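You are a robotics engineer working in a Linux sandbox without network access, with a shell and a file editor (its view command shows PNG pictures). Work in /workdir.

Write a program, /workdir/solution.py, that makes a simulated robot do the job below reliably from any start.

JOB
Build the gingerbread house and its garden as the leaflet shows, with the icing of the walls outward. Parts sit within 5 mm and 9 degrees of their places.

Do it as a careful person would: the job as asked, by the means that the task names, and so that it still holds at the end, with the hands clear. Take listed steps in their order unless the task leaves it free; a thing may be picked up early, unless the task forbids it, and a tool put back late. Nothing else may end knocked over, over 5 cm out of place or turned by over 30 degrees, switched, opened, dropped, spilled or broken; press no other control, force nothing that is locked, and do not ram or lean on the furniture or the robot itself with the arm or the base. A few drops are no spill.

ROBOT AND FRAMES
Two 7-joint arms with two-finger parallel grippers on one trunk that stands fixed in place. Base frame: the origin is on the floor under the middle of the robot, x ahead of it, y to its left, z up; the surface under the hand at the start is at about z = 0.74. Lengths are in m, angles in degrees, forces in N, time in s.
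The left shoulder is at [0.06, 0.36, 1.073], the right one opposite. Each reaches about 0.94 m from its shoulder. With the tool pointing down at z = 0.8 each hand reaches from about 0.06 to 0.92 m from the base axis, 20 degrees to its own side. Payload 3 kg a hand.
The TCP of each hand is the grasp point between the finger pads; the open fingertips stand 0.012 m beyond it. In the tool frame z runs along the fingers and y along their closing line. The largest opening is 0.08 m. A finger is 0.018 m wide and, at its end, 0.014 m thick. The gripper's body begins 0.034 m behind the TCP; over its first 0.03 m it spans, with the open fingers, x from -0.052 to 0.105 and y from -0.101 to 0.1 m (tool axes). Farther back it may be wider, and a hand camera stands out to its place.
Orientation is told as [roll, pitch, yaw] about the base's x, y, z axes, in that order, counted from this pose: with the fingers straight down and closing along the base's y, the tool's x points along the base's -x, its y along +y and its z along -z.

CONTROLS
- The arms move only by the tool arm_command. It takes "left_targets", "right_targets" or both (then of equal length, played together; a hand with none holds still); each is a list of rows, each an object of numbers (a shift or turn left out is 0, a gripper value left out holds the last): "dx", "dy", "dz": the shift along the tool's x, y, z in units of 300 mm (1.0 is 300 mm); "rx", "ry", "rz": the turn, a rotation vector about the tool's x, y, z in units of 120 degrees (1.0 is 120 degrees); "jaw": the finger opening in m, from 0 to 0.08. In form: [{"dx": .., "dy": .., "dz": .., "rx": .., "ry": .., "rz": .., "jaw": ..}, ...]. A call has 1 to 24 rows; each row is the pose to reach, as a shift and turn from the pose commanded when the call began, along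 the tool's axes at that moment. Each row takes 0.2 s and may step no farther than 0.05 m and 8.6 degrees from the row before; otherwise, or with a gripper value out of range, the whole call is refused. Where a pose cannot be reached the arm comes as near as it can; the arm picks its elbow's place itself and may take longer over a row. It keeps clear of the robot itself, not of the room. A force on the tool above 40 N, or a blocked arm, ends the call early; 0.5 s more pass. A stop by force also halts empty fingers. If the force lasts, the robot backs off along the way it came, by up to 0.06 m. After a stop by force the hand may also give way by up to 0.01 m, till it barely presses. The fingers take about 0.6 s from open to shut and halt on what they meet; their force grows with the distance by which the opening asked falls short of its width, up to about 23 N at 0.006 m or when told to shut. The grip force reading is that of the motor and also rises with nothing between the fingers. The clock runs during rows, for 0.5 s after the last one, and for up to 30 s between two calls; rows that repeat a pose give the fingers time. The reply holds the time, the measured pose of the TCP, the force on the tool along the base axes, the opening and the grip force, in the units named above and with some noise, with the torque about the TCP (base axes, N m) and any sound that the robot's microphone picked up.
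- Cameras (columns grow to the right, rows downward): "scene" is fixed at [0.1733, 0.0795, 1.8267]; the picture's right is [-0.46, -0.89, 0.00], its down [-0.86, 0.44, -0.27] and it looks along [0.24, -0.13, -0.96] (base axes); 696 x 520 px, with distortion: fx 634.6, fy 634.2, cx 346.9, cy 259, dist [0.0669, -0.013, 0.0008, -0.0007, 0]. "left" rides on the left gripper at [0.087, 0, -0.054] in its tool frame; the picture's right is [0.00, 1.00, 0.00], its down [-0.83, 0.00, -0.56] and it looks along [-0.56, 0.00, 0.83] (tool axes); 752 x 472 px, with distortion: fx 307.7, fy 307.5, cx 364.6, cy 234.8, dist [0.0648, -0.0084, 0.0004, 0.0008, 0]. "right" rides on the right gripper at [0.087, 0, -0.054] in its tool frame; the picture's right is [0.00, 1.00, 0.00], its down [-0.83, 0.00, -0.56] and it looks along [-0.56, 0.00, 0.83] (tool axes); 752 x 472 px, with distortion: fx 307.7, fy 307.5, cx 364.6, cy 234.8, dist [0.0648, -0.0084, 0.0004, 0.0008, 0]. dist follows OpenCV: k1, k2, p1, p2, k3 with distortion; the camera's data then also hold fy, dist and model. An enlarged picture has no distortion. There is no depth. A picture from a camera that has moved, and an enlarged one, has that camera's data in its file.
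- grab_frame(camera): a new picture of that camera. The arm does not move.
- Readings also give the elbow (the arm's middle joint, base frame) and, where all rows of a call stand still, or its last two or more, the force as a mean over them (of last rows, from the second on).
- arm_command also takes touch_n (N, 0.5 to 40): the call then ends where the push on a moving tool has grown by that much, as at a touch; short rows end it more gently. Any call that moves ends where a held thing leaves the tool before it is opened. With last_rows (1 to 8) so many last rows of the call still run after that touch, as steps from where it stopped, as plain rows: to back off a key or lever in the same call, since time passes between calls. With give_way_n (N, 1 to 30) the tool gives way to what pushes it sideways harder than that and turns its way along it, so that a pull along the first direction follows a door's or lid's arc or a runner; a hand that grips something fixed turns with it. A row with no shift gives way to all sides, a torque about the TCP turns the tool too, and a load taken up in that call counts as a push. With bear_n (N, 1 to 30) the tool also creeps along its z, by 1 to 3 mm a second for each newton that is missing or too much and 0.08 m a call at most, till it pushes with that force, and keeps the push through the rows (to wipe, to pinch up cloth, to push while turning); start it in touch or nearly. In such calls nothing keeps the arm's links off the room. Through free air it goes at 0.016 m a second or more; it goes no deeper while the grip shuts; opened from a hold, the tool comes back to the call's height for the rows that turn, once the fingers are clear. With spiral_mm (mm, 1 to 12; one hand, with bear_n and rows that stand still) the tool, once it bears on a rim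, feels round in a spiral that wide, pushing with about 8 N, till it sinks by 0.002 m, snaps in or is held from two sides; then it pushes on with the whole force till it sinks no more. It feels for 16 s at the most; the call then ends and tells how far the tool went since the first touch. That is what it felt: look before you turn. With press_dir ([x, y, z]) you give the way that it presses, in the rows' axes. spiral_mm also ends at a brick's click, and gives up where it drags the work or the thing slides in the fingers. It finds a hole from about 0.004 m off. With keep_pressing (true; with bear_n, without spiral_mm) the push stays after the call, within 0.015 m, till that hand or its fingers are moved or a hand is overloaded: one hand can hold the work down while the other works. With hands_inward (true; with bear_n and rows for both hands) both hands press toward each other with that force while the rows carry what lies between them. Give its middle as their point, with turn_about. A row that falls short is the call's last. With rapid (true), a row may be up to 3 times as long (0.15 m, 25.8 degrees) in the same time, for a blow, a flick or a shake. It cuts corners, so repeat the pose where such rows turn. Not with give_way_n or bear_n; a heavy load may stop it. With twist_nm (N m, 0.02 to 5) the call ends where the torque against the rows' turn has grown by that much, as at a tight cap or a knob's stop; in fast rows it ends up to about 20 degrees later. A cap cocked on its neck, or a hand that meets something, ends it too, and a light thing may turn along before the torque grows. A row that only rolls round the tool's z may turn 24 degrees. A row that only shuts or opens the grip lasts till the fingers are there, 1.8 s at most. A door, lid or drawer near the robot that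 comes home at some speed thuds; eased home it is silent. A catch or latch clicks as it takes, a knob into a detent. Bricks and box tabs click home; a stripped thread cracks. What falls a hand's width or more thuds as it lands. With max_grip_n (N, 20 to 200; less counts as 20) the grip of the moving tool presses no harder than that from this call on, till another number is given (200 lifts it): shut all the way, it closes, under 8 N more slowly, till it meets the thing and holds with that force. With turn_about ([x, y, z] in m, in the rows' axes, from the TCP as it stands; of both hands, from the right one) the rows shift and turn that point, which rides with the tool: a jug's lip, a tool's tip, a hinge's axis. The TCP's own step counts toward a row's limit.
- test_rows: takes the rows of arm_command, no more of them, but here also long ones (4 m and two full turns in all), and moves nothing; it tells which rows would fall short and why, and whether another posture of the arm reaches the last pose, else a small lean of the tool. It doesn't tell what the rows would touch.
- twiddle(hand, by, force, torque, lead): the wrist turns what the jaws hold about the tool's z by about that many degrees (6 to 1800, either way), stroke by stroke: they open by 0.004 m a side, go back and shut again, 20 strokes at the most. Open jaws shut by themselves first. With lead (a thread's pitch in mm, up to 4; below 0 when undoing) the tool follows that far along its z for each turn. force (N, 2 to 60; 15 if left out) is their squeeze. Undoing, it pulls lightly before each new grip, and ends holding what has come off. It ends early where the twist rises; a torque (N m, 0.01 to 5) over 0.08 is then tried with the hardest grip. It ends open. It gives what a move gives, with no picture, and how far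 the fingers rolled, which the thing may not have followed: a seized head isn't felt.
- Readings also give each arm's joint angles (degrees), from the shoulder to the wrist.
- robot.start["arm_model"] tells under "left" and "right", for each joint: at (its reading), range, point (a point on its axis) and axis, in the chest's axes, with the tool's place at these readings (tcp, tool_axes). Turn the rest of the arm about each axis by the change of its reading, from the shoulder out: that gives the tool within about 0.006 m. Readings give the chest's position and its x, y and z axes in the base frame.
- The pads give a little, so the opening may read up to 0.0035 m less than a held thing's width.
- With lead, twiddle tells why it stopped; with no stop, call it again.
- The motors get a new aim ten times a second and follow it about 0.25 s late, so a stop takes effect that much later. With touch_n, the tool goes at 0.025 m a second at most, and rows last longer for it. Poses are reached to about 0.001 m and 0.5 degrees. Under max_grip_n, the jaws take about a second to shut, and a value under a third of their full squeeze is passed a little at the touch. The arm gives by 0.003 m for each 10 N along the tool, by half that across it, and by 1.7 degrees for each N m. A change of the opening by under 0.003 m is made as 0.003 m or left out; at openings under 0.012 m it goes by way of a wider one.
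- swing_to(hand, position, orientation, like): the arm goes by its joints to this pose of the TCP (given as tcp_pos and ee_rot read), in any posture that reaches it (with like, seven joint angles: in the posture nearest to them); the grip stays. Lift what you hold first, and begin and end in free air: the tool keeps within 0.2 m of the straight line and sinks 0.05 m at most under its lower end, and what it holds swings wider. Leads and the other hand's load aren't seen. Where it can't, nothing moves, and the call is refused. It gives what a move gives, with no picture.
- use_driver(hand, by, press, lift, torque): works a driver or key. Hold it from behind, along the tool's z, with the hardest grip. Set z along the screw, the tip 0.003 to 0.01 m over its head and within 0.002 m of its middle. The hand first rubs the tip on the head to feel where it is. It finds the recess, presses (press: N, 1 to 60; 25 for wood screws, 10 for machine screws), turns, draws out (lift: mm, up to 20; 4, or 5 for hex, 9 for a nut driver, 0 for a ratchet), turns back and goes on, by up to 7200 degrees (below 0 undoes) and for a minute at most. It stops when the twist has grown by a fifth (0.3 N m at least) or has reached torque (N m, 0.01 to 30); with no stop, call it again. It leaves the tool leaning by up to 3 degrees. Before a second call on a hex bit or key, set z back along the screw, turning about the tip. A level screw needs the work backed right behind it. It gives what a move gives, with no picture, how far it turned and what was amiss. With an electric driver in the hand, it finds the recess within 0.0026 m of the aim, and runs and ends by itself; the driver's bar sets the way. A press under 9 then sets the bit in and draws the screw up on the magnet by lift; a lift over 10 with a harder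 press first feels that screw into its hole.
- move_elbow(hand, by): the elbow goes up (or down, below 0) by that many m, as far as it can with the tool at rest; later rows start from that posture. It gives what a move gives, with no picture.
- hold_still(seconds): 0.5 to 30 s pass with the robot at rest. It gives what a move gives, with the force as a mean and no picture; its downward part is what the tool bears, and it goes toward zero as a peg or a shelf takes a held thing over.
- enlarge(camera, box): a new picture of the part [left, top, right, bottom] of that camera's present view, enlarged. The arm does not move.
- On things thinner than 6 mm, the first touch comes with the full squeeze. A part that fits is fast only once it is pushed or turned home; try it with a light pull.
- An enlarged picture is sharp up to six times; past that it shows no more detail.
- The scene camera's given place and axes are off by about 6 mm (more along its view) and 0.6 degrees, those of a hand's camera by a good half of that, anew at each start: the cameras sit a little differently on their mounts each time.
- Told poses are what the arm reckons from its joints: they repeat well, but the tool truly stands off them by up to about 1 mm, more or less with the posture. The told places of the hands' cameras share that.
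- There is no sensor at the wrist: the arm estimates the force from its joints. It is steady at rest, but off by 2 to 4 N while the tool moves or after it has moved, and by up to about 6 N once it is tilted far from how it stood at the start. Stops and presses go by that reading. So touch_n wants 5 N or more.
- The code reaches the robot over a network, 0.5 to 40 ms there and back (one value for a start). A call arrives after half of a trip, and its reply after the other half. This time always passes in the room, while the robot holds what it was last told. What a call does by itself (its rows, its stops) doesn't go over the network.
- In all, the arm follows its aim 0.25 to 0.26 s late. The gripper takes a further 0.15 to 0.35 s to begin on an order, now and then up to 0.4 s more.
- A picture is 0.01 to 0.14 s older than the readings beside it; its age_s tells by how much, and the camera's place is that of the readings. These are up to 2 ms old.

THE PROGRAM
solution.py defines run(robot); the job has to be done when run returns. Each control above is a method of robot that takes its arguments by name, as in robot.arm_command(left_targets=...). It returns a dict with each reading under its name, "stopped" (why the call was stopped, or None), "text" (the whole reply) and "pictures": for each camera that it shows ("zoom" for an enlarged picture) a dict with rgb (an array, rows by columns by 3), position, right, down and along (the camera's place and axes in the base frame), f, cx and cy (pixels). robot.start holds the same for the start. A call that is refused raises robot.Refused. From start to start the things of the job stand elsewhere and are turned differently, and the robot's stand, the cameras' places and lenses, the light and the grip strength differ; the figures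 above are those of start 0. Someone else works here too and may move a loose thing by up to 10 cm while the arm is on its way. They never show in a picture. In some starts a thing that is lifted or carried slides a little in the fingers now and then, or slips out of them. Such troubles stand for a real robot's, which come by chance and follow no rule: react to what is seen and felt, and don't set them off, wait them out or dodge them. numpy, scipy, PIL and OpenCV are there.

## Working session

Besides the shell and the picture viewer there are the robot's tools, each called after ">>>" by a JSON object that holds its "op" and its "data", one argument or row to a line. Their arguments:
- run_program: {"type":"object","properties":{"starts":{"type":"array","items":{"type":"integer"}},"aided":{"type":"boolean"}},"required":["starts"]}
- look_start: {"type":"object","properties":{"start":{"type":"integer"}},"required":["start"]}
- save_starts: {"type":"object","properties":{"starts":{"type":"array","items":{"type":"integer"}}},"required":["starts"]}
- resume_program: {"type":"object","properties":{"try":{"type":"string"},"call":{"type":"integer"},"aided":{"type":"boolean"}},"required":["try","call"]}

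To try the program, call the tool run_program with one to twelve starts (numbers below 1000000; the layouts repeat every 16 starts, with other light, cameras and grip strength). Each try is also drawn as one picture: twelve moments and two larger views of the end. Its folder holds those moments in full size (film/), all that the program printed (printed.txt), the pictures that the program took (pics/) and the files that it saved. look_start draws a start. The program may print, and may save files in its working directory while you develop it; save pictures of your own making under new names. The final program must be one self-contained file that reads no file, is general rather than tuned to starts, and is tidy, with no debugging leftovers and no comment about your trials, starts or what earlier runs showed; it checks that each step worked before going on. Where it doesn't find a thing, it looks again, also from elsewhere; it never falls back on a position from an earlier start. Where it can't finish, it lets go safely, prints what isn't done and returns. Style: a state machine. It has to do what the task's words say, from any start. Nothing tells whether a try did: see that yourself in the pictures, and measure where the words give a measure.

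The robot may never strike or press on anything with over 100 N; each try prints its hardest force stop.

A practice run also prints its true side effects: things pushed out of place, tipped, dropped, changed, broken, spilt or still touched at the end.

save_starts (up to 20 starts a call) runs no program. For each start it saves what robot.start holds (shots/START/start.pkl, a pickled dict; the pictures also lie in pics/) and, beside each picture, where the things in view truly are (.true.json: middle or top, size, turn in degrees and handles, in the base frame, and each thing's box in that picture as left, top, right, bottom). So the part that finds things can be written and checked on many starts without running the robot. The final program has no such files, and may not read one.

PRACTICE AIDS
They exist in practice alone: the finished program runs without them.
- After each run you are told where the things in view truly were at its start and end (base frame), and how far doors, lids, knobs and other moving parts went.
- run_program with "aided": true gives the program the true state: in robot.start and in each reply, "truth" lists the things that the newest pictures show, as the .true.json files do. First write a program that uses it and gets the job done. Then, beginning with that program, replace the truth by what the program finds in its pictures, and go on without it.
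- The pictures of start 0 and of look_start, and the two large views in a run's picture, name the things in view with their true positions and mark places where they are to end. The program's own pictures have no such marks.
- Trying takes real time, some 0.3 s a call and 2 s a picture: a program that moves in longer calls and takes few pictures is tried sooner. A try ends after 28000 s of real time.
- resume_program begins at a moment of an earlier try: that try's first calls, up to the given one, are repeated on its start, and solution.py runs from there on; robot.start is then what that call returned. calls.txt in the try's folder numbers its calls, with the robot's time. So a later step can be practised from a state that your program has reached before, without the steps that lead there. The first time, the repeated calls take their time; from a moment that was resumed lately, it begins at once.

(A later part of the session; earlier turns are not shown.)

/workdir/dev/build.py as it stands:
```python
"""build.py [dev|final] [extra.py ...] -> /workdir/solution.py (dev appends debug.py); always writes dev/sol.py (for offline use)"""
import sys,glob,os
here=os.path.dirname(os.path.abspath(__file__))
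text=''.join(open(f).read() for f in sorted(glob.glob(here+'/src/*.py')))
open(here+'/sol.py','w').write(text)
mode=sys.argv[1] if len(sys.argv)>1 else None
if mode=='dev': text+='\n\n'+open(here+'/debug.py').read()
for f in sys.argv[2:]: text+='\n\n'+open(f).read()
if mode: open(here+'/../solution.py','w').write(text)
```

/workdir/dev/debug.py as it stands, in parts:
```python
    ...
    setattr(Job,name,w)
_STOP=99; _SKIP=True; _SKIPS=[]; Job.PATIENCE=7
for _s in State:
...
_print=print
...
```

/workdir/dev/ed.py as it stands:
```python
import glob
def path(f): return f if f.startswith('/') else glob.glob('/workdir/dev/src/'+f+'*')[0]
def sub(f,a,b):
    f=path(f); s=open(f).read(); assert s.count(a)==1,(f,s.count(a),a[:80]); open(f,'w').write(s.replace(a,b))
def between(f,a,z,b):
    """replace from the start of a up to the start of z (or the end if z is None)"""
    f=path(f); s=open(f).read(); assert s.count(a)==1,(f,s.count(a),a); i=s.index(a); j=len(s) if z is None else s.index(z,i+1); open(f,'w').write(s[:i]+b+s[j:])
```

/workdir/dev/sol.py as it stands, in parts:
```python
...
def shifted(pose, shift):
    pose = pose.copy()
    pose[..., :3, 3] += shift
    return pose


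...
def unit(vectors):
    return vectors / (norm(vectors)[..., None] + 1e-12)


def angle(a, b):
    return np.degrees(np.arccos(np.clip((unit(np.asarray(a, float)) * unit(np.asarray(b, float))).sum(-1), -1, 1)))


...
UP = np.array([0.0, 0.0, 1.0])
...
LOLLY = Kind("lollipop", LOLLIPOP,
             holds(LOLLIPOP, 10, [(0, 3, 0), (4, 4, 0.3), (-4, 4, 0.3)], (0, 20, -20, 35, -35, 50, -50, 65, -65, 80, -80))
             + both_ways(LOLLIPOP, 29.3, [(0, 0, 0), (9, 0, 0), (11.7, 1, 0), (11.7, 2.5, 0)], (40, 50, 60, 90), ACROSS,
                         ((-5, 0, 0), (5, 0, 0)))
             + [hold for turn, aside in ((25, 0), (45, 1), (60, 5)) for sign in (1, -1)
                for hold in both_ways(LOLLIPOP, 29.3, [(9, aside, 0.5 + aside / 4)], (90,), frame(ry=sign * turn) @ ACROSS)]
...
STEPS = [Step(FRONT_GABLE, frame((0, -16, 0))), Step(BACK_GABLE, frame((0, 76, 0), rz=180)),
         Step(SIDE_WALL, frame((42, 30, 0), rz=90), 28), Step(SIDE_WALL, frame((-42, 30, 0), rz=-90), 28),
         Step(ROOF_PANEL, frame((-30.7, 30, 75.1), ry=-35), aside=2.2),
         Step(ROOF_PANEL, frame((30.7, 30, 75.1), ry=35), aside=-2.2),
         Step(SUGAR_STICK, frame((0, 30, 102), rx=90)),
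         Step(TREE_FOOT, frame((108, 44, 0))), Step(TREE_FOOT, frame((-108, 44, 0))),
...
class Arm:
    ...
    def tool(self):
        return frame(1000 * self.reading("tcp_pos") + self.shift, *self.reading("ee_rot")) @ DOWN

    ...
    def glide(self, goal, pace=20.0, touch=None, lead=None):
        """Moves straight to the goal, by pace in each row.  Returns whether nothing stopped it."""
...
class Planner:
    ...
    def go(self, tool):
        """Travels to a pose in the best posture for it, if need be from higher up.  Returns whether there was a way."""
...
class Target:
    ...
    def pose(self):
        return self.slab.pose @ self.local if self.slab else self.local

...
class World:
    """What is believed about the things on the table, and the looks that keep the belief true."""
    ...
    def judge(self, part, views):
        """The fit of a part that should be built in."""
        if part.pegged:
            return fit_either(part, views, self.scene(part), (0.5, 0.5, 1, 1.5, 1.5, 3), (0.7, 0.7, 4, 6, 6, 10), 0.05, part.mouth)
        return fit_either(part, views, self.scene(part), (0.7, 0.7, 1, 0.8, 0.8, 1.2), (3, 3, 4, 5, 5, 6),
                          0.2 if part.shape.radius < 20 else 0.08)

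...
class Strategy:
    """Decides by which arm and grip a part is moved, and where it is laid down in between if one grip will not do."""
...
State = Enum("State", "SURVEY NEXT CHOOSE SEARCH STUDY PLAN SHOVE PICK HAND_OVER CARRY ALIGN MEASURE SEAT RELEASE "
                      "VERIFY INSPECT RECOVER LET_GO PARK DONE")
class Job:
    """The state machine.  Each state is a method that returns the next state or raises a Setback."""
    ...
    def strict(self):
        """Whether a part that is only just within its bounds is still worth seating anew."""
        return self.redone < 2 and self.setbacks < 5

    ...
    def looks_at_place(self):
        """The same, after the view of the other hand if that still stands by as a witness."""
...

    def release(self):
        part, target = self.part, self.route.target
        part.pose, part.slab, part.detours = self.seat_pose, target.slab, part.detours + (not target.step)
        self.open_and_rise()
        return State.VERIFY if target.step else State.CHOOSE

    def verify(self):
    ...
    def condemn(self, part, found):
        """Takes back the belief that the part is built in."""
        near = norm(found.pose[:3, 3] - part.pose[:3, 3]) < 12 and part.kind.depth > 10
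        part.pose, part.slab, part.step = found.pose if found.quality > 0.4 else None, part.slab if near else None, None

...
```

```bash
cd /workdir; cat > dev/x_lolly.py <<'E'
STEPS[:]=[STEPS[11]]
_K=[0]; _OUT=[]; Job.PATIENCE=40
World.in_place=lambda self,pose,step,strict: False
Strategy.endangered=lambda self,step: None
_rel=Job.release
def _release(self):
    self.mode=(0,2.5,-2.5)[_K[0]%3]
    if self.route.target.step and self.mode:
        self.arm.glide(shifted(self.arm.tool,self.mode*unit(np.cross(self.arm.tool[:3,1],UP))),1)
    return _rel(self)
Job.release=_release
def _verify(self):
    w,p=self.world,self.part; views=self.looks_at_place(); p.pose=self.seat_pose; f=w.judge(p,views); _K[0]+=1
    d=unit(np.cross(self.arm.tool[:3,1],UP))
    _OUT.append(f'{self.mode}:{angle(f.pose[:3,2],UP):.1f}({np.degrees(f.pose[:3,2]@d):.1f},s{self.short:.1f})')
    self.condemn(p,f); self.arm.mishaps=[]
    if _K[0]>=12: _print(*_OUT); return State.PARK
    return State.CHOOSE
Job.verify=_verify
E
python dev/build.py dev dev/x_lolly.py
```

```text
(no output)
```

>>> {"op": "run_program", "data": {
  "starts": [80,82,85,87],
  "aided": true
}}

```text
start 80: the program ran to its end; ended at 980 s after 677 calls; force stops 0; side effects: none; picture: runs/040_start80/film.png
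truly, at the start (base frame, m): iced house base middle [0.47, -0.006, 0.75], turned -88.0 degrees; back gable middle [0.596, 0.32, 0.798], turned -90.0 degrees; front gable middle [0.54, 0.237, 0.798], turned -90.0 degrees; side wall middle [0.486, 0.332, 0.781], turned -90.0 degrees; side wall middle [0.485, 0.226, 0.781], turned -90.0 degrees; lower tree half middle [0.431, 0.333, 0.783], turned -90.0 degrees; gingerbread fence middle [0.376, 0.333, 0.767], turned -90.0 degrees; lower tree half middle [0.43, 0.227, 0.783], turned -90.0 degrees; gingerbread fence middle [0.375, 0.227, 0.767], turned -90.0 degrees; upper tree half middle [0.595, 0.208, 0.782], turned -90.0 degrees; roof panel middle [0.567, -0.263, 0.769], turned -90.0 degrees; candy cane middle [0.429, -0.248, 0.782], turned -90.0 degrees; upper tree half middle [0.541, 0.349, 0.782], turned -90.0 degrees; roof panel middle [0.599, -0.389, 0.769], turned 169.0 degrees; candy cane middle [0.429, -0.384, 0.782], turned -90.0 degrees; sugar stick middle [0.47, -0.175, 0.747], turned 4.0 degrees
truly, at the end (base frame, m): iced house base middle [0.47, -0.006, 0.75], turned -88.0 degrees; back gable middle [0.596, 0.32, 0.798], turned -90.0 degrees; front gable middle [0.54, 0.237, 0.798], turned -90.0 degrees; side wall middle [0.486, 0.332, 0.781], turned -90.0 degrees; side wall middle [0.485, 0.226, 0.781], turned -90.0 degrees; lower tree half middle [0.431, 0.333, 0.783], turned -90.0 degrees; gingerbread fence middle [0.376, 0.333, 0.767], turned -90.0 degrees; lower tree half middle [0.43, 0.227, 0.783], turned -90.0 degrees; gingerbread fence middle [0.375, 0.227, 0.767], turned -90.0 degrees; upper tree half middle [0.595, 0.208, 0.782], turned -90.0 degrees; roof panel middle [0.567,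 -0.263, 0.769], turned -90.0 degrees; candy cane middle [0.429, -0.248, 0.782], turned -90.0 degrees; upper tree half middle [0.541, 0.349, 0.782], turned -90.0 degrees; roof panel middle [0.599, -0.389, 0.769], turned 169.0 degrees; candy cane middle [0.429, -0.384, 0.782], turned -90.0 degrees; sugar stick middle [0.47, -0.175, 0.747], turned 4.0 degrees
0:0.5(0.3,s0.2) 2.5:1.8(1.8,s0.0) -2.5:2.0(-1.9,s-0.0) 0:7.4(4.4,s0.5) 2.5:1.6(1.6,s0.1) -2.5:2.0(-2.0,s0.3) 0:0.3(0.3,s0.0) 2.5:3.4(3.3,s0.5) -2.5:0.7(-0.7,s6.1) 0:0.4(-0.3,s0.1) 2.5:2.0(1.3,s-0.3) -2.5:2.1(-2.0,s-0.1)

start 82: the program ran to its end; ended at 916 s after 669 calls; force stops 0; side effects: none; picture: runs/040_start82/film.png
truly, at the start (base frame, m): iced house base middle [0.565, -0.07, 0.75], turned -90.0 degrees; back gable middle [0.667, 0.257, 0.798], turned -92.0 degrees; front gable middle [0.609, 0.175, 0.798], turned -92.0 degrees; side wall middle [0.557, 0.271, 0.781], turned -92.0 degrees; side wall middle [0.554, 0.166, 0.781], turned -92.0 degrees; lower tree half middle [0.502, 0.273, 0.783], turned -92.0 degrees; gingerbread fence middle [0.447, 0.275, 0.767], turned -92.0 degrees; lower tree half middle [0.499, 0.167, 0.783], turned -92.0 degrees; gingerbread fence middle [0.444, 0.169, 0.767], turned -92.0 degrees; upper tree half middle [0.663, 0.145, 0.782], turned -92.0 degrees; roof panel middle [0.61, -0.32, 0.769], turned -91.0 degrees; upper tree half middle [0.612, 0.287, 0.782], turned -92.0 degrees; roof panel middle [0.608, -0.424, 0.769], turned -91.0 degrees; candy cane middle [0.469, -0.439, 0.782], turned -91.0 degrees; sugar stick middle [0.519, -0.37, 0.765], turned -91.0 degrees; red gumdrop middle [0.592, -0.25, 0.75], turned 143.0 degrees
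truly, at the end (base frame, m): iced house base middle [0.566, -0.069, 0.75], turned -90.0 degrees; back gable middle [0.667, 0.257, 0.798], turned -92.0 degrees; front gable middle [0.609, 0.175, 0.798], turned -92.0 degrees; side wall middle [0.557, 0.271, 0.781], turned -92.0 degrees; side wall middle [0.554, 0.166, 0.781], turned -92.0 degrees; lower tree half middle [0.502, 0.273, 0.783], turned -92.0 degrees; gingerbread fence middle [0.447, 0.275, 0.767], turned -92.0 degrees; lower tree half middle [0.499, 0.167, 0.783], turned -92.0 degrees; gingerbread fence middle [0.444, 0.169, 0.767], turned -92.0 degrees; upper tree half middle [0.663, 0.145, 0.782], turned -92.0 degrees; roof panel middle [0.61, -0.32, 0.769], turned -91.0 degrees; candy cane middle [0.472, -0.303, 0.782], turned -91.0 degrees; upper tree half middle [0.612, 0.287, 0.782], turned -92.0 degrees; roof panel middle [0.608, -0.424, 0.769], turned -91.0 degrees; candy cane middle [0.469, -0.439, 0.782], turned -91.0 degrees; sugar stick middle [0.519, -0.37, 0.765], turned -91.0 degrees
0:5.2(-4.4,s0.8) 2.5:0.5(0.4,s0.6) -2.5:1.9(-1.7,s0.9) 0:7.3(3.7,s0.8) 2.5:8.3(-7.6,s0.9) -2.5:0.4(-0.3,s0.9) 0:0.4(0.2,s1.0) 2.5:0.5(0.3,s0.8) -2.5:1.7(-1.6,s0.4) 0:5.3(-3.5,s0.4) 2.5:1.7(1.6,s1.1) -2.5:1.1(0.1,s0.0)

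start 85: the program ran to its end; ended at 997 s after 708 calls; force stops 0; side effects: none; picture: runs/040_start85/film.png
truly, at the start (base frame, m): iced house base middle [0.42, 0.025, 0.75], turned 178.0 degrees; back gable middle [0.552, 0.348, 0.798], turned -97.0 degrees; front gable middle [0.487, 0.272, 0.798], turned -97.0 degrees; side wall middle [0.445, 0.373, 0.781], turned -97.0 degrees; side wall middle [0.431, 0.268, 0.781], turned -97.0 degrees; lower tree half middle [0.39, 0.38, 0.783], turned -97.0 degrees; gingerbread fence middle [0.336, 0.388, 0.767], turned -97.0 degrees; lower tree half middle [0.376, 0.275, 0.783], turned -97.0 degrees; gingerbread fence middle [0.322, 0.282, 0.767], turned -97.0 degrees; upper tree half middle [0.538, 0.237, 0.782], turned -97.0 degrees; roof panel middle [0.535, -0.164, 0.769], turned -85.0 degrees; candy cane middle [0.379, -0.199, 0.782], turned -90.0 degrees; upper tree half middle [0.501, 0.383, 0.782], turned -97.0 degrees; roof panel middle [0.54, -0.317, 0.769], turned 28.0 degrees; candy cane middle [0.379, -0.335, 0.782], turned -90.0 degrees; sugar stick middle [0.316, -0.112, 0.747], turned -31.0 degrees
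truly, at the end (base frame, m): iced house base middle [0.42, 0.025, 0.75], turned 178.0 degrees; back gable middle [0.552, 0.348, 0.798], turned -97.0 degrees; front gable middle [0.487, 0.272, 0.798], turned -97.0 degrees; side wall middle [0.445, 0.373, 0.781], turned -97.0 degrees; side wall middle [0.431, 0.268, 0.781], turned -97.0 degrees; lower tree half middle [0.39, 0.38, 0.783], turned -97.0 degrees; gingerbread fence middle [0.336, 0.388, 0.767], turned -97.0 degrees; lower tree half middle [0.376, 0.275, 0.783], turned -97.0 degrees; gingerbread fence middle [0.322, 0.282, 0.767], turned -97.0 degrees; upper tree half middle [0.538, 0.237, 0.782], turned -97.0 degrees; roof panel middle [0.535, -0.164, 0.769], turned -85.0 degrees; candy cane middle [0.379, -0.199, 0.782], turned -90.0 degrees; upper tree half middle [0.501, 0.383, 0.782], turned -97.0 degrees; roof panel middle [0.54, -0.317, 0.769], turned 28.0 degrees; candy cane middle [0.379, -0.335, 0.782], turned -90.0 degrees; sugar stick middle [0.316, -0.112, 0.747], turned -31.0 degrees
0:0.3(0.1,s0.0) 2.5:0.7(0.7,s0.2) -2.5:1.6(-1.4,s0.1) 0:0.6(-0.2,s0.4) 2.5:3.2(3.1,s0.6) -2.5:9.5(9.4,s0.1) 0:3.9(2.5,s-0.1) 2.5:4.0(1.2,s0.2) -2.5:9.1(6.8,s0.7) 0:9.4(-6.8,s0.0) 2.5:8.8(-8.7,s-0.4) -2.5:0.4(-0.4,s0.1)

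start 87: the program ran to its end; ended at 950 s after 659 calls; force stops 0; side effects: none; picture: runs/040_start87/film.png
truly, at the start (base frame, m): iced house base middle [0.471, -0.118, 0.75], turned -89.0 degrees; back gable middle [0.55, 0.205, 0.798], turned -94.0 degrees; front gable middle [0.488, 0.126, 0.798], turned -94.0 degrees; side wall middle [0.441, 0.225, 0.781], turned -94.0 degrees; side wall middle [0.433, 0.119, 0.781], turned -94.0 degrees; lower tree half middle [0.386, 0.229, 0.783], turned -94.0 degrees; gingerbread fence middle [0.331, 0.233, 0.767], turned -94.0 degrees; lower tree half middle [0.378, 0.123, 0.783], turned -94.0 degrees; gingerbread fence middle [0.323, 0.128, 0.767], turned -94.0 degrees; upper tree half middle [0.541, 0.094, 0.782], turned -94.0 degrees; roof panel middle [0.514, -0.376, 0.769], turned -92.0 degrees; candy cane middle [0.376, -0.357, 0.782], turned -92.0 degrees; upper tree half middle [0.497, 0.238, 0.782], turned -94.0 degrees; roof panel middle [0.586, -0.504, 0.768], turned -116.0 degrees; candy cane middle [0.371, -0.493, 0.782], turned -92.0 degrees; sugar stick middle [0.422, -0.425, 0.765], turned -92.0 degrees
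truly, at the end (base frame, m): iced house base middle [0.471, -0.117, 0.75], turned -90.0 degrees; back gable middle [0.55, 0.205, 0.798], turned -94.0 degrees; front gable middle [0.488, 0.126, 0.798], turned -94.0 degrees; side wall middle [0.441, 0.225, 0.781], turned -94.0 degrees; side wall middle [0.433, 0.119, 0.781], turned -94.0 degrees; lower tree half middle [0.386, 0.229, 0.783], turned -94.0 degrees; gingerbread fence middle [0.331, 0.233, 0.767], turned -94.0 degrees; lower tree half middle [0.378, 0.123, 0.783], turned -94.0 degrees; gingerbread fence middle [0.323, 0.128, 0.767], turned -94.0 degrees; upper tree half middle [0.541, 0.094, 0.782], turned -94.0 degrees; roof panel middle [0.514, -0.376, 0.769], turned -92.0 degrees; candy cane middle [0.376, -0.357, 0.782], turned -92.0 degrees; upper tree half middle [0.497, 0.238, 0.782], turned -94.0 degrees; roof panel middle [0.586, -0.504, 0.768], turned -116.0 degrees; candy cane middle [0.371, -0.493, 0.782], turned -92.0 degrees; sugar stick middle [0.422, -0.425, 0.765], turned -92.0 degrees
0:2.9(-2.6,s-0.3) 2.5:9.0(-8.9,s0.4) -2.5:2.0(-1.9,s0.7) 0:7.7(0.1,s0.7) 2.5:4.1(-2.5,s0.3) -2.5:2.2(-2.2,s0.8) 0:5.0(-0.7,s0.7) 2.5:1.7(1.7,s0.5) -2.5:0.8(-0.5,s0.9) 0:1.0(-0.7,s0.8) 2.5:2.1(1.9,s0.7) -2.5:0.8(-0.5,s0.9)
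```

```bash
cd /workdir/dev; python - <<'E'
from ed import *
sub('70','return self.redone < 2 and self.setbacks < 5','return self.redone < 4 and self.setbacks < 7')
sub('70','''    def release(self):
        part, target = self.part, self.route.target
''','''    def release(self):
        """Lets go.  The lollipop is first leaned on the rim of its wide hole, so that it does not topple across it."""
        arm, part, target = self.arm, self.part, self.route.target
        if part.kind is LOLLY and target.step:
            arm.glide(shifted(arm.tool, 3.3 * unit(np.cross(arm.tool[:3, 1], UP))), 1.2)
''')
E
sed -i 's/Job.PATIENCE=7/Job.PATIENCE=9/' debug.py; python build.py dev
```

```text
(no output)
```

>>> {"op": "run_program", "data": {
  "starts": [89,90,92,93,96,97,99,101,102,103,104,107]
}}

```text
start 89: the program ran to its end; ended at 1476 s after 833 calls; force stops 0; side effects: none; picture: runs/041_start89/film.png
truly, at the start (base frame, m): iced house base middle [0.425, -0.02, 0.75], turned 14.0 degrees; back gable middle [0.546, 0.318, 0.798], turned -89.0 degrees; front gable middle [0.493, 0.233, 0.798], turned -89.0 degrees; side wall middle [0.436, 0.327, 0.781], turned -89.0 degrees; side wall middle [0.438, 0.221, 0.781], turned -89.0 degrees; lower tree half middle [0.381, 0.325, 0.783], turned -89.0 degrees; gingerbread fence middle [0.326, 0.324, 0.767], turned -89.0 degrees; lower tree half middle [0.383, 0.219, 0.783], turned -89.0 degrees; gingerbread fence middle [0.328, 0.218, 0.767], turned -89.0 degrees; upper tree half middle [0.549, 0.206, 0.782], turned -89.0 degrees; roof panel middle [0.51, -0.274, 0.769], turned -92.0 degrees; candy cane middle [0.373, -0.255, 0.782], turned -92.0 degrees; upper tree half middle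 [0.49, 0.345, 0.782], turned -89.0 degrees; roof panel middle [0.527, -0.395, 0.769], turned 14.0 degrees; candy cane middle [0.368, -0.391, 0.782], turned -92.0 degrees; sugar stick middle [0.419, -0.323, 0.765], turned -92.0 degrees
truly, at the end (base frame, m): iced house base middle [0.425, -0.02, 0.75], turned 14.0 degrees; back gable middle [0.407, 0.053, 0.8], turned -166.0 degrees; front gable middle [0.428, -0.036, 0.8], turned 13.0 degrees; side wall middle [0.377, -0.001, 0.783], turned -76.0 degrees; side wall middle [0.459, 0.019, 0.783], turned 104.0 degrees; lower tree half middle [0.31, -0.003, 0.785], turned -166.0 degrees; gingerbread fence middle [0.351, -0.13, 0.769], turned 14.0 degrees; lower tree half middle [0.519, 0.048, 0.785], turned 14.0 degrees; gingerbread fence middle [0.541, -0.085, 0.769], turned 14.0 degrees; upper tree half middle [0.52, 0.047, 0.798], turned -76.0 degrees; roof panel middle [0.453, 0.017, 0.844], turned -166.0 degrees; candy cane middle [0.364, -0.088, 0.784], turned -168.0 degrees; upper tree half middle [0.31, -0.004, 0.798], turned -77.0 degrees; roof panel middle [0.382, 0.001, 0.844], turned -166.0 degrees; candy cane middle [0.511, -0.053, 0.784], turned 13.0 degrees; sugar stick middle [0.418, 0.009, 0.861], turned 104.0 degrees

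start 90: the program ran to its end; ended at 1811 s after 1030 calls; force stops 0; side effects: none; picture: runs/041_start90/film.png
truly, at the start (base frame, m): iced house base middle [0.515, 0.03, 0.75], turned -90.0 degrees; back gable middle [0.605, 0.367, 0.798], turned -90.0 degrees; front gable middle [0.55, 0.283, 0.798], turned -90.0 degrees; side wall middle [0.495, 0.378, 0.781], turned -90.0 degrees; side wall middle [0.495, 0.272, 0.781], turned -90.0 degrees; lower tree half middle [0.44, 0.378, 0.783], turned -90.0 degrees; gingerbread fence middle [0.385, 0.378, 0.767], turned -90.0 degrees; lower tree half middle [0.44, 0.272, 0.783], turned -90.0 degrees; gingerbread fence middle [0.385, 0.272, 0.767], turned -90.0 degrees; upper tree half middle [0.605, 0.255, 0.782], turned -90.0 degrees; roof panel middle [0.567, -0.213, 0.769], turned -90.0 degrees; candy cane middle [0.429, -0.199, 0.782], turned -90.0 degrees; upper tree half middle [0.55, 0.395, 0.782], turned -90.0 degrees; roof panel middle [0.585, -0.322, 0.769], turned -123.0 degrees; candy cane middle [0.429, -0.335, 0.782], turned -90.0 degrees; sugar stick middle [0.477, -0.265, 0.765], turned -90.0 degrees
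truly, at the end (base frame, m): iced house base middle [0.515, 0.03, 0.75], turned -90.0 degrees; back gable middle [0.591, 0.03, 0.8], turned 90.0 degrees; front gable middle [0.499, 0.03, 0.8], turned -90.0 degrees; lower tree half middle [0.559, 0.138, 0.785], turned 90.0 degrees; gingerbread fence middle [0.425, 0.128, 0.769], turned -90.0 degrees; lower tree half middle [0.559, -0.078, 0.785], turned -90.0 degrees; gingerbread fence middle [0.425, -0.068, 0.769], turned -90.0 degrees; upper tree half middle [0.558, -0.078, 0.798], turned -180.0 degrees; roof panel middle [0.545, -0.007, 0.844], turned -90.0 degrees; candy cane middle [0.463, -0.046, 0.784], turned -90.0 degrees; upper tree half middle [0.558, 0.138, 0.798], turned -2.0 degrees; roof panel middle [0.545, 0.067, 0.844], turned -90.0 degrees; candy cane middle [0.463, 0.105, 0.784], turned 89.0 degrees; sugar stick middle [0.545, 0.03, 0.861], turned 0.0 degrees; red gumdrop middle [0.558, -0.145, 0.75], turned -14.0 degrees; green gumdrop middle [0.426, 0.05, 0.764], turned 139.0 degrees

start 92: the program ran to its end; ended at 1632 s after 950 calls; force stops 0; side effects: none; picture: runs/041_start92/film.png
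truly, at the start (base frame, m): iced house base middle [0.615, -0.011, 0.75], turned -86.0 degrees; back gable middle [0.687, 0.32, 0.798], turned -91.0 degrees; front gable middle [0.631, 0.237, 0.798], turned -91.0 degrees; side wall middle [0.577, 0.332, 0.781], turned -91.0 degrees; side wall middle [0.576, 0.226, 0.781], turned -91.0 degrees; lower tree half middle [0.522, 0.333, 0.783], turned -91.0 degrees; gingerbread fence middle [0.467, 0.333, 0.767], turned -91.0 degrees; lower tree half middle [0.521, 0.227, 0.783], turned -91.0 degrees; gingerbread fence middle [0.466, 0.227, 0.767], turned -91.0 degrees; upper tree half middle [0.686, 0.208, 0.782], turned -91.0 degrees; roof panel middle [0.648, -0.351, 0.769], turned 4.0 degrees; candy cane middle [0.529, -0.249, 0.782], turned -90.0 degrees; upper tree half middle [0.632, 0.349, 0.782], turned -91.0 degrees; roof panel middle [0.747, -0.379, 0.767], turned 5.0 degrees; candy cane middle [0.529, -0.385, 0.782], turned -90.0 degrees; sugar stick middle [0.577, -0.315, 0.765], turned -90.0 degrees
truly, at the end (base frame, m): iced house base middle [0.615, -0.011, 0.75], turned -85.0 degrees; front gable middle [0.598, -0.012, 0.8], turned -85.0 degrees; lower tree half middle [0.649, 0.1, 0.785], turned 95.0 degrees; gingerbread fence middle [0.517, 0.08, 0.769], turned -85.0 degrees; lower tree half middle [0.667, -0.115, 0.785], turned -85.0 degrees; gingerbread fence middle [0.533, -0.115, 0.769], turned -86.0 degrees; upper tree half middle [0.666, -0.115, 0.798], turned -175.0 degrees; roof panel middle [0.641, 0.028, 0.844], turned 95.0 degrees; candy cane middle [0.569, -0.09, 0.784], turned -86.0 degrees; upper tree half middle [0.649, 0.1, 0.798], turned 5.0 degrees; roof panel middle [0.647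, -0.045, 0.844], turned 95.0 degrees; candy cane middle [0.557, 0.061, 0.784], turned 95.0 degrees; sugar stick middle [0.647, -0.008, 0.861], turned 5.0 degrees; red gumdrop middle [0.562, 0.006, 0.764], turned -95.0 degrees; green gumdrop middle [0.564, -0.036, 0.764], turned 135.0 degrees; red gumdrop middle [0.526, -0.039, 0.764], turned 142.0 degrees

start 93: the program ran to its end; ended at 1850 s after 1044 calls; force stops 0; side effects: none; picture: runs/041_start93/film.png
truly, at the start (base frame, m): iced house base middle [0.565, 0.08, 0.75], turned -90.0 degrees; back gable middle [0.647, 0.416, 0.798], turned -96.0 degrees; front gable middle [0.584, 0.338, 0.798], turned -96.0 degrees; side wall middle [0.539, 0.438, 0.781], turned -96.0 degrees; side wall middle [0.528, 0.333, 0.781], turned -96.0 degrees; lower tree half middle [0.484, 0.444, 0.783], turned -96.0 degrees; gingerbread fence middle [0.43, 0.449, 0.767], turned -96.0 degrees; lower tree half middle [0.474, 0.338, 0.783], turned -96.0 degrees; gingerbread fence middle [0.419, 0.344, 0.767], turned -96.0 degrees; upper tree half middle [0.636, 0.304, 0.782], turned -96.0 degrees; roof panel middle [0.597, -0.147, 0.769], turned 90.0 degrees; candy cane middle [0.459, -0.154, 0.782], turned -92.0 degrees; upper tree half middle [0.596, 0.449, 0.782], turned -96.0 degrees; roof panel middle [0.614, -0.295, 0.769], turned 0.0 degrees; candy cane middle [0.455, -0.29, 0.782], turned -91.0 degrees; sugar stick middle [0.505, -0.222, 0.765], turned -92.0 degrees
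truly, at the end (base frame, m): iced house base middle [0.565, 0.08, 0.75], turned -90.0 degrees; back gable middle [0.641, 0.081, 0.8], turned 90.0 degrees; front gable middle [0.549, 0.081, 0.8], turned -90.0 degrees; lower tree half middle [0.609, 0.189, 0.785], turned 90.0 degrees; gingerbread fence middle [0.475, 0.179, 0.769], turned -90.0 degrees; lower tree half middle [0.609, -0.027, 0.785], turned -90.0 degrees; gingerbread fence middle [0.475, -0.018, 0.769], turned -89.0 degrees; upper tree half middle [0.609, -0.028, 0.798], turned 180.0 degrees; roof panel middle [0.596, 0.118, 0.844], turned 90.0 degrees; candy cane middle [0.49, -0.085, 0.751], turned 100.0 degrees; upper tree half middle [0.61, 0.189, 0.798], turned 1.0 degrees; roof panel middle [0.595, 0.044, 0.844], turned 90.0 degrees; candy cane middle [0.513, 0.156, 0.784], turned 90.0 degrees; sugar stick middle [0.595, 0.081, 0.861], turned 0.0 degrees; red gumdrop middle [0.513, 0.102, 0.764], turned 118.0 degrees; green gumdrop middle [0.519, -0.103, 0.75], turned -172.0 degrees

start 96: the program ran to its end; ended at 1744 s after 919 calls; force stops 0; side effects: none; picture: runs/041_start96/film.png
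truly, at the start (base frame, m): iced house base middle [0.47, -0.006, 0.75], turned -88.0 degrees; back gable middle [0.596, 0.32, 0.798], turned -90.0 degrees; front gable middle [0.54, 0.237, 0.798], turned -90.0 degrees; side wall middle [0.486, 0.332, 0.781], turned -90.0 degrees; side wall middle [0.485, 0.226, 0.781], turned -90.0 degrees; lower tree half middle [0.431, 0.333, 0.783], turned -90.0 degrees; gingerbread fence middle [0.376, 0.333, 0.767], turned -90.0 degrees; lower tree half middle [0.43, 0.227, 0.783], turned -90.0 degrees; gingerbread fence middle [0.375, 0.227, 0.767], turned -90.0 degrees; upper tree half middle [0.595, 0.208, 0.782], turned -90.0 degrees; roof panel middle [0.567, -0.263, 0.769], turned -90.0 degrees; candy cane middle [0.429, -0.248, 0.782], turned -90.0 degrees; upper tree half middle [0.541, 0.349, 0.782], turned -90.0 degrees; roof panel middle [0.599, -0.389, 0.769], turned 169.0 degrees; candy cane middle [0.429, -0.384, 0.782], turned -90.0 degrees; sugar stick middle [0.47, -0.175, 0.747], turned 4.0 degrees
truly, at the end (base frame, m): iced house base middle [0.47, -0.006, 0.75], turned -87.0 degrees; back gable middle [0.546, -0.002, 0.8], turned 92.0 degrees; front gable middle [0.454, -0.006, 0.8], turned -88.0 degrees; side wall middle [0.499, 0.038, 0.783], turned -178.0 degrees; lower tree half middle [0.509, 0.103, 0.785], turned 93.0 degrees; gingerbread fence middle [0.376, 0.088, 0.769], turned -87.0 degrees; lower tree half middle [0.518, -0.111, 0.785], turned -87.0 degrees; gingerbread fence middle [0.384, -0.107, 0.769], turned -87.0 degrees; upper tree half middle [0.518, -0.111, 0.798], turned -178.0 degrees; roof panel middle [0.498, 0.033, 0.844], turned -88.0 degrees; candy cane middle [0.421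, -0.084, 0.784], turned -89.0 degrees; upper tree half middle [0.509, 0.103, 0.798], turned 3.0 degrees; roof panel middle [0.501, -0.041, 0.844], turned -88.0 degrees; candy cane middle [0.415, 0.068, 0.784], turned 92.0 degrees; sugar stick middle [0.469, -0.175, 0.747], turned 3.0 degrees; red gumdrop middle [0.417, 0.013, 0.764], turned 2.0 degrees

start 97: the program ran to its end; ended at 1929 s after 1090 calls; force stops 0; side effects: none; picture: runs/041_start97/film.png
truly, at the start (base frame, m): iced house base middle [0.439, 0.036, 0.75], turned -96.0 degrees; back gable middle [0.555, 0.367, 0.798], turned -90.0 degrees; front gable middle [0.5, 0.283, 0.798], turned -90.0 degrees; side wall middle [0.445, 0.378, 0.781], turned -90.0 degrees; side wall middle [0.445, 0.272, 0.781], turned -90.0 degrees; lower tree half middle [0.39, 0.378, 0.783], turned -90.0 degrees; gingerbread fence middle [0.335, 0.378, 0.767], turned -90.0 degrees; lower tree half middle [0.39, 0.272, 0.783], turned -90.0 degrees; gingerbread fence middle [0.335, 0.272, 0.767], turned -90.0 degrees; upper tree half middle [0.555, 0.255, 0.782], turned -90.0 degrees; roof panel middle [0.52, -0.216, 0.769], turned -110.0 degrees; candy cane middle [0.37, -0.204, 0.782], turned -92.0 degrees; upper tree half middle [0.5, 0.395, 0.782], turned -90.0 degrees; roof panel middle [0.505, -0.327, 0.769], turned -92.0 degrees; candy cane middle [0.367, -0.34, 0.782], turned -91.0 degrees; sugar stick middle [0.417, -0.272, 0.765], turned -92.0 degrees
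truly, at the end (base frame, m): iced house base middle [0.439, 0.036, 0.75], turned -96.0 degrees; back gable middle [0.515, 0.028, 0.8], turned 83.0 degrees; front gable middle [0.423, 0.038, 0.8], turned -96.0 degrees; side wall middle [0.465, -0.009, 0.783], turned -5.0 degrees; lower tree half middle [0.494, 0.138, 0.785], turned 84.0 degrees; gingerbread fence middle [0.36, 0.142, 0.769], turned -96.0 degrees; lower tree half middle [0.472, -0.076, 0.785], turned -96.0 degrees; gingerbread fence middle [0.34, -0.052, 0.769], turned -96.0 degrees; upper tree half middle [0.493, 0.139, 0.798], turned -6.0 degrees; roof panel middle [0.472, 0.069, 0.844], turned -96.0 degrees; candy cane middle [0.395, 0.116, 0.784], turned 84.0 degrees; upper tree half middle [0.472, -0.076, 0.798], turned 174.0 degrees; roof panel middle [0.465, -0.004, 0.844], turned -96.0 degrees; candy cane middle [0.38, -0.034, 0.784], turned -95.0 degrees; sugar stick middle [0.469, 0.033, 0.861], turned 174.0 degrees; red gumdrop middle [0.389, 0.062, 0.764], turned 118.0 degrees

start 99: the program ran to its end; ended at 1582 s after 930 calls; force stops 0; side effects: none; picture: runs/041_start99/film.png
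truly, at the start (base frame, m): iced house base middle [0.483, -0.002, 0.75], turned -90.0 degrees; back gable middle [0.555, 0.317, 0.798], turned -90.0 degrees; front gable middle [0.5, 0.233, 0.798], turned -90.0 degrees; side wall middle [0.445, 0.328, 0.781], turned -90.0 degrees; side wall middle [0.445, 0.222, 0.781], turned -90.0 degrees; lower tree half middle [0.39, 0.328, 0.783], turned -90.0 degrees; gingerbread fence middle [0.335, 0.328, 0.767], turned -90.0 degrees; lower tree half middle [0.39, 0.222, 0.783], turned -90.0 degrees; gingerbread fence middle [0.335, 0.222, 0.767], turned -90.0 degrees; upper tree half middle [0.555, 0.205, 0.782], turned -90.0 degrees; roof panel middle [0.529, -0.273, 0.769], turned -92.0 degrees; candy cane middle [0.392, -0.255, 0.782], turned -92.0 degrees; upper tree half middle [0.5, 0.345, 0.782], turned -90.0 degrees; roof panel middle [0.565, -0.396, 0.769], turned -95.0 degrees; candy cane middle [0.388, -0.391, 0.782], turned -91.0 degrees; sugar stick middle [0.438, -0.322, 0.765], turned -92.0 degrees
truly, at the end (base frame, m): iced house base middle [0.483, -0.002, 0.75], turned -90.0 degrees; back gable middle [0.559, -0.001, 0.8], turned 90.0 degrees; front gable middle [0.467, -0.002, 0.8], turned -89.0 degrees; side wall middle [0.512, 0.04, 0.783], turned -180.0 degrees; side wall middle [0.513, -0.044, 0.783], turned 1.0 degrees; lower tree half middle [0.526, 0.105, 0.785], turned 90.0 degrees; gingerbread fence middle [0.392, 0.094, 0.769], turned -90.0 degrees; lower tree half middle [0.527, -0.109, 0.785], turned -90.0 degrees; gingerbread fence middle [0.393, -0.101, 0.769], turned -90.0 degrees; upper tree half middle [0.527, -0.109, 0.798], turned -179.0 degrees; roof panel middle [0.512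, -0.038, 0.844], turned -90.0 degrees; candy cane middle [0.432, -0.078, 0.784], turned -90.0 degrees; upper tree half middle [0.526, 0.105, 0.798], turned -179.0 degrees; roof panel middle [0.512, 0.035, 0.844], turned -90.0 degrees; candy cane middle [0.43, 0.073, 0.784], turned 90.0 degrees; sugar stick middle [0.514, -0.002, 0.861], turned -180.0 degrees

start 101: the program ran to its end; ended at 1432 s after 792 calls; force stops 0; side effects: none; picture: runs/041_start101/film.png
truly, at the start (base frame, m): iced house base middle [0.42, 0.025, 0.75], turned 178.0 degrees; back gable middle [0.552, 0.348, 0.798], turned -97.0 degrees; front gable middle [0.487, 0.272, 0.798], turned -97.0 degrees; side wall middle [0.444, 0.373, 0.781], turned -97.0 degrees; side wall middle [0.431, 0.268, 0.781], turned -97.0 degrees; lower tree half middle [0.39, 0.381, 0.783], turned -97.0 degrees; gingerbread fence middle [0.335, 0.388, 0.767], turned -97.0 degrees; lower tree half middle [0.376, 0.275, 0.783], turned -97.0 degrees; gingerbread fence middle [0.322, 0.283, 0.767], turned -97.0 degrees; upper tree half middle [0.538, 0.237, 0.782], turned -97.0 degrees; roof panel middle [0.535, -0.164, 0.769], turned -85.0 degrees; candy cane middle [0.379, -0.198, 0.782], turned -90.0 degrees; upper tree half middle [0.501, 0.383, 0.782], turned -97.0 degrees; roof panel middle [0.54, -0.317, 0.769], turned 28.0 degrees; candy cane middle [0.379, -0.334, 0.782], turned -90.0 degrees; sugar stick middle [0.316, -0.112, 0.747], turned -31.0 degrees
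truly, at the end (base frame, m): iced house base middle [0.42, 0.025, 0.75], turned 178.0 degrees; back gable middle [0.418, -0.051, 0.8], turned -2.0 degrees; front gable middle [0.421, 0.041, 0.8], turned 178.0 degrees; side wall middle [0.377, -0.003, 0.783], turned -92.0 degrees; lower tree half middle [0.526, -0.022, 0.785], turned -2.0 degrees; gingerbread fence middle [0.521, 0.112, 0.769], turned 178.0 degrees; lower tree half middle [0.31, -0.015, 0.785], turned 178.0 degrees; gingerbread fence middle [0.325, 0.118, 0.769], turned 178.0 degrees; upper tree half middle [0.31, -0.015, 0.798], turned -92.0 degrees; roof panel middle [0.456, -0.006, 0.844], turned 178.0 degrees; candy cane middle [0.497, 0.075, 0.784], turned 0.0 degrees; upper tree half middle [0.526, -0.022, 0.798], turned -92.0 degrees; roof panel middle [0.382, -0.004, 0.844], turned 178.0 degrees; candy cane middle [0.346, 0.08, 0.784], turned 179.0 degrees; sugar stick middle [0.419, -0.005, 0.861], turned 88.0 degrees; red gumdrop middle [0.443, 0.077, 0.764], turned 173.0 degrees

start 102: the program ran to its end; ended at 1483 s after 810 calls; force stops 0; side effects: none; picture: runs/041_start102/film.png
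truly, at the start (base frame, m): iced house base middle [0.584, -0.016, 0.75], turned -91.0 degrees; back gable middle [0.654, 0.319, 0.798], turned -88.0 degrees; front gable middle [0.602, 0.233, 0.798], turned -88.0 degrees; side wall middle [0.544, 0.326, 0.781], turned -88.0 degrees; side wall middle [0.548, 0.22, 0.781], turned -88.0 degrees; lower tree half middle [0.489, 0.324, 0.783], turned -88.0 degrees; gingerbread fence middle [0.434, 0.322, 0.767], turned -88.0 degrees; lower tree half middle [0.493, 0.218, 0.783], turned -88.0 degrees; gingerbread fence middle [0.438, 0.216, 0.767], turned -88.0 degrees; upper tree half middle [0.658, 0.207, 0.782], turned -88.0 degrees; roof panel middle [0.616, -0.272, 0.769], turned -89.0 degrees; candy cane middle [0.477, -0.259, 0.782], turned -89.0 degrees; upper tree half middle [0.598, 0.345, 0.782], turned -88.0 degrees; roof panel middle [0.663, -0.387, 0.769], turned 150.0 degrees; candy cane middle [0.479, -0.395, 0.782], turned -89.0 degrees; sugar stick middle [0.526, -0.325, 0.765], turned -89.0 degrees
truly, at the end (base frame, m): iced house base middle [0.584, -0.016, 0.75], turned -91.0 degrees; back gable middle [0.66, -0.018, 0.8], turned 89.0 degrees; front gable middle [0.568, -0.016, 0.8], turned -91.0 degrees; side wall middle [0.613, -0.059, 0.783], turned -1.0 degrees; lower tree half middle [0.629, 0.09, 0.785], turned 89.0 degrees; gingerbread fence middle [0.497, 0.084, 0.769], turned -91.0 degrees; lower tree half middle [0.626, -0.125, 0.785], turned -91.0 degrees; gingerbread fence middle [0.492, -0.113, 0.769], turned -91.0 degrees; upper tree half middle [0.661, 0.149, 0.777], turned 92.0 degrees; roof panel middle [0.614, 0.02, 0.844], turned -91.0 degrees; candy cane middle [0.531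, -0.091, 0.784], turned -91.0 degrees; upper tree half middle [0.627, -0.126, 0.798], turned 179.0 degrees; roof panel middle [0.613, -0.054, 0.844], turned -91.0 degrees; candy cane middle [0.532, 0.061, 0.784], turned 96.0 degrees; sugar stick middle [0.614, -0.017, 0.861], turned 179.0 degrees; red gumdrop middle [0.495, -0.035, 0.764], turned 73.0 degrees

start 103: the program ran to its end; ended at 3929 s after 1700 calls; force stops 0; side effects: none; picture: runs/041_start103/film.png
truly, at the start (base frame, m): iced house base middle [0.471, -0.118, 0.75], turned -89.0 degrees; back gable middle [0.55, 0.206, 0.798], turned -94.0 degrees; front gable middle [0.488, 0.126, 0.798], turned -94.0 degrees; side wall middle [0.441, 0.225, 0.781], turned -94.0 degrees; side wall middle [0.433, 0.119, 0.781], turned -94.0 degrees; lower tree half middle [0.386, 0.229, 0.783], turned -94.0 degrees; gingerbread fence middle [0.331, 0.234, 0.767], turned -94.0 degrees; lower tree half middle [0.378, 0.124, 0.783], turned -94.0 degrees; gingerbread fence middle [0.323, 0.128, 0.767], turned -94.0 degrees; upper tree half middle [0.541, 0.094, 0.782], turned -94.0 degrees; roof panel middle [0.514, -0.376, 0.769], turned -92.0 degrees; candy cane middle [0.376, -0.357, 0.782], turned -92.0 degrees; upper tree half middle [0.497, 0.238, 0.782], turned -94.0 degrees; roof panel middle [0.586, -0.504, 0.768], turned -116.0 degrees; candy cane middle [0.372, -0.493, 0.782], turned -92.0 degrees; sugar stick middle [0.422, -0.425, 0.765], turned -92.0 degrees
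truly, at the end (base frame, m): iced house base middle [0.471, -0.118, 0.75], turned -89.0 degrees; back gable middle [0.547, -0.117, 0.8], turned 91.0 degrees; front gable middle [0.455, -0.117, 0.8], turned -89.0 degrees; side wall middle [0.5, -0.076, 0.783], turned -180.0 degrees; side wall middle [0.5, -0.16, 0.783], turned 0.0 degrees; lower tree half middle [0.514, -0.009, 0.785], turned 90.0 degrees; gingerbread fence middle [0.331, 0.234, 0.767], turned -94.0 degrees; lower tree half middle [0.515, -0.225, 0.785], turned -89.0 degrees; gingerbread fence middle [0.323, 0.128, 0.767], turned -94.0 degrees; upper tree half middle [0.515, -0.225, 0.798], turned -179.0 degrees; roof panel middle [0.5, -0.08, 0.844], turned -89.0 degrees; candy cane middle [0.419, -0.194, 0.784], turned -89.0 degrees; upper tree half middle [0.514, -0.009, 0.798], turned -179.0 degrees; roof panel middle [0.5, -0.154, 0.844], turned -89.0 degrees; candy cane middle [0.418, -0.043, 0.784], turned 89.0 degrees; sugar stick middle [0.5, -0.117, 0.861], turned -179.0 degrees

start 104: the program ran to its end; ended at 1324 s after 758 calls; force stops 0; side effects: none; picture: runs/041_start104/film.png
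truly, at the start (base frame, m): iced house base middle [0.577, 0.043, 0.75], turned 18.0 degrees; back gable middle [0.698, 0.363, 0.798], turned -90.0 degrees; front gable middle [0.642, 0.279, 0.798], turned -90.0 degrees; side wall middle [0.588, 0.375, 0.781], turned -90.0 degrees; side wall middle [0.587, 0.269, 0.781], turned -90.0 degrees; lower tree half middle [0.533, 0.375, 0.783], turned -90.0 degrees; gingerbread fence middle [0.478, 0.375, 0.767], turned -90.0 degrees; lower tree half middle [0.532, 0.269, 0.783], turned -90.0 degrees; gingerbread fence middle [0.477, 0.269, 0.767], turned -90.0 degrees; upper tree half middle [0.697, 0.251, 0.782], turned -90.0 degrees; roof panel middle [0.669, -0.215, 0.769], turned -90.0 degrees; candy cane middle [0.531, -0.201, 0.782], turned -90.0 degrees; upper tree half middle [0.643, 0.391, 0.782], turned -90.0 degrees; roof panel middle [0.676, -0.335, 0.769], turned 25.0 degrees; candy cane middle [0.531, -0.337, 0.782], turned -90.0 degrees; sugar stick middle [0.596, -0.131, 0.747], turned -1.0 degrees
truly, at the end (base frame, m): iced house base middle [0.577, 0.043, 0.75], turned 18.0 degrees; front gable middle [0.581, 0.027, 0.8], turned 17.0 degrees; lower tree half middle [0.461, 0.052, 0.785], turned -163.0 degrees; gingerbread fence middle [0.51, -0.072, 0.769], turned 18.0 degrees; candy cane middle [0.52, -0.03, 0.784], turned -162.0 degrees; upper tree half middle [0.459, 0.053, 0.798], turned -72.0 degrees; roof panel middle [0.532, 0.06, 0.844], turned -163.0 degrees; red gumdrop middle [0.572, -0.013, 0.764], turned -161.0 degrees; green gumdrop middle [0.584, -0.049, 0.764], turned 3.0 degrees; red gumdrop middle [0.624, -0.037, 0.764], turned 169.0 degrees; green gumdrop middle [0.612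, -0.001, 0.764], turned 31.0 degrees; lollipop middle [0.477, -0.029, 0.782], turned -162.0 degrees

start 107: the program ran to its end; ended at 1573 s after 895 calls; force stops 0; side effects: none; picture: runs/041_start107/film.png
truly, at the start (base frame, m): iced house base middle [0.567, -0.053, 0.75], turned 91.0 degrees; back gable middle [0.655, 0.267, 0.798], turned -90.0 degrees; front gable middle [0.6, 0.183, 0.798], turned -90.0 degrees; side wall middle [0.545, 0.278, 0.781], turned -90.0 degrees; side wall middle [0.545, 0.172, 0.781], turned -90.0 degrees; lower tree half middle [0.49, 0.278, 0.783], turned -90.0 degrees; gingerbread fence middle [0.435, 0.278, 0.767], turned -90.0 degrees; lower tree half middle [0.49, 0.172, 0.783], turned -90.0 degrees; gingerbread fence middle [0.435, 0.172, 0.767], turned -90.0 degrees; upper tree half middle [0.655, 0.155, 0.782], turned -90.0 degrees; roof panel middle [0.624, -0.291, 0.769], turned 144.0 degrees; candy cane middle [0.476, -0.306, 0.782], turned -92.0 degrees; upper tree half middle [0.6, 0.295, 0.782], turned -90.0 degrees; roof panel middle [0.611, -0.428, 0.769], turned -91.0 degrees; candy cane middle [0.473, -0.442, 0.782], turned -91.0 degrees; sugar stick middle [0.522, -0.374, 0.765], turned -91.0 degrees
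truly, at the end (base frame, m): iced house base middle [0.566, -0.053, 0.75], turned 91.0 degrees; back gable middle [0.491, -0.055, 0.8], turned -89.0 degrees; front gable middle [0.583, -0.053, 0.8], turned 91.0 degrees; side wall middle [0.537, -0.096, 0.783], turned 1.0 degrees; side wall middle [0.536, -0.012, 0.783], turned -179.0 degrees; lower tree half middle [0.524, -0.162, 0.785], turned -89.0 degrees; gingerbread fence middle [0.658, -0.15, 0.769], turned 91.0 degrees; lower tree half middle [0.521, 0.055, 0.785], turned -89.0 degrees; gingerbread fence middle [0.655, 0.046, 0.769], turned 91.0 degrees; upper tree half middle [0.521, 0.054, 0.798], turned -179.0 degrees; roof panel middle [0.536, -0.017, 0.844], turned -89.0 degrees; candy cane middle [0.62, -0.128, 0.784], turned -89.0 degrees; upper tree half middle [0.524, -0.161, 0.798], turned -179.0 degrees; roof panel middle [0.537, -0.091, 0.844], turned -89.0 degrees; candy cane middle [0.618, 0.023, 0.784], turned 91.0 degrees; sugar stick middle [0.537, -0.054, 0.861], turned 1.0 degrees
```

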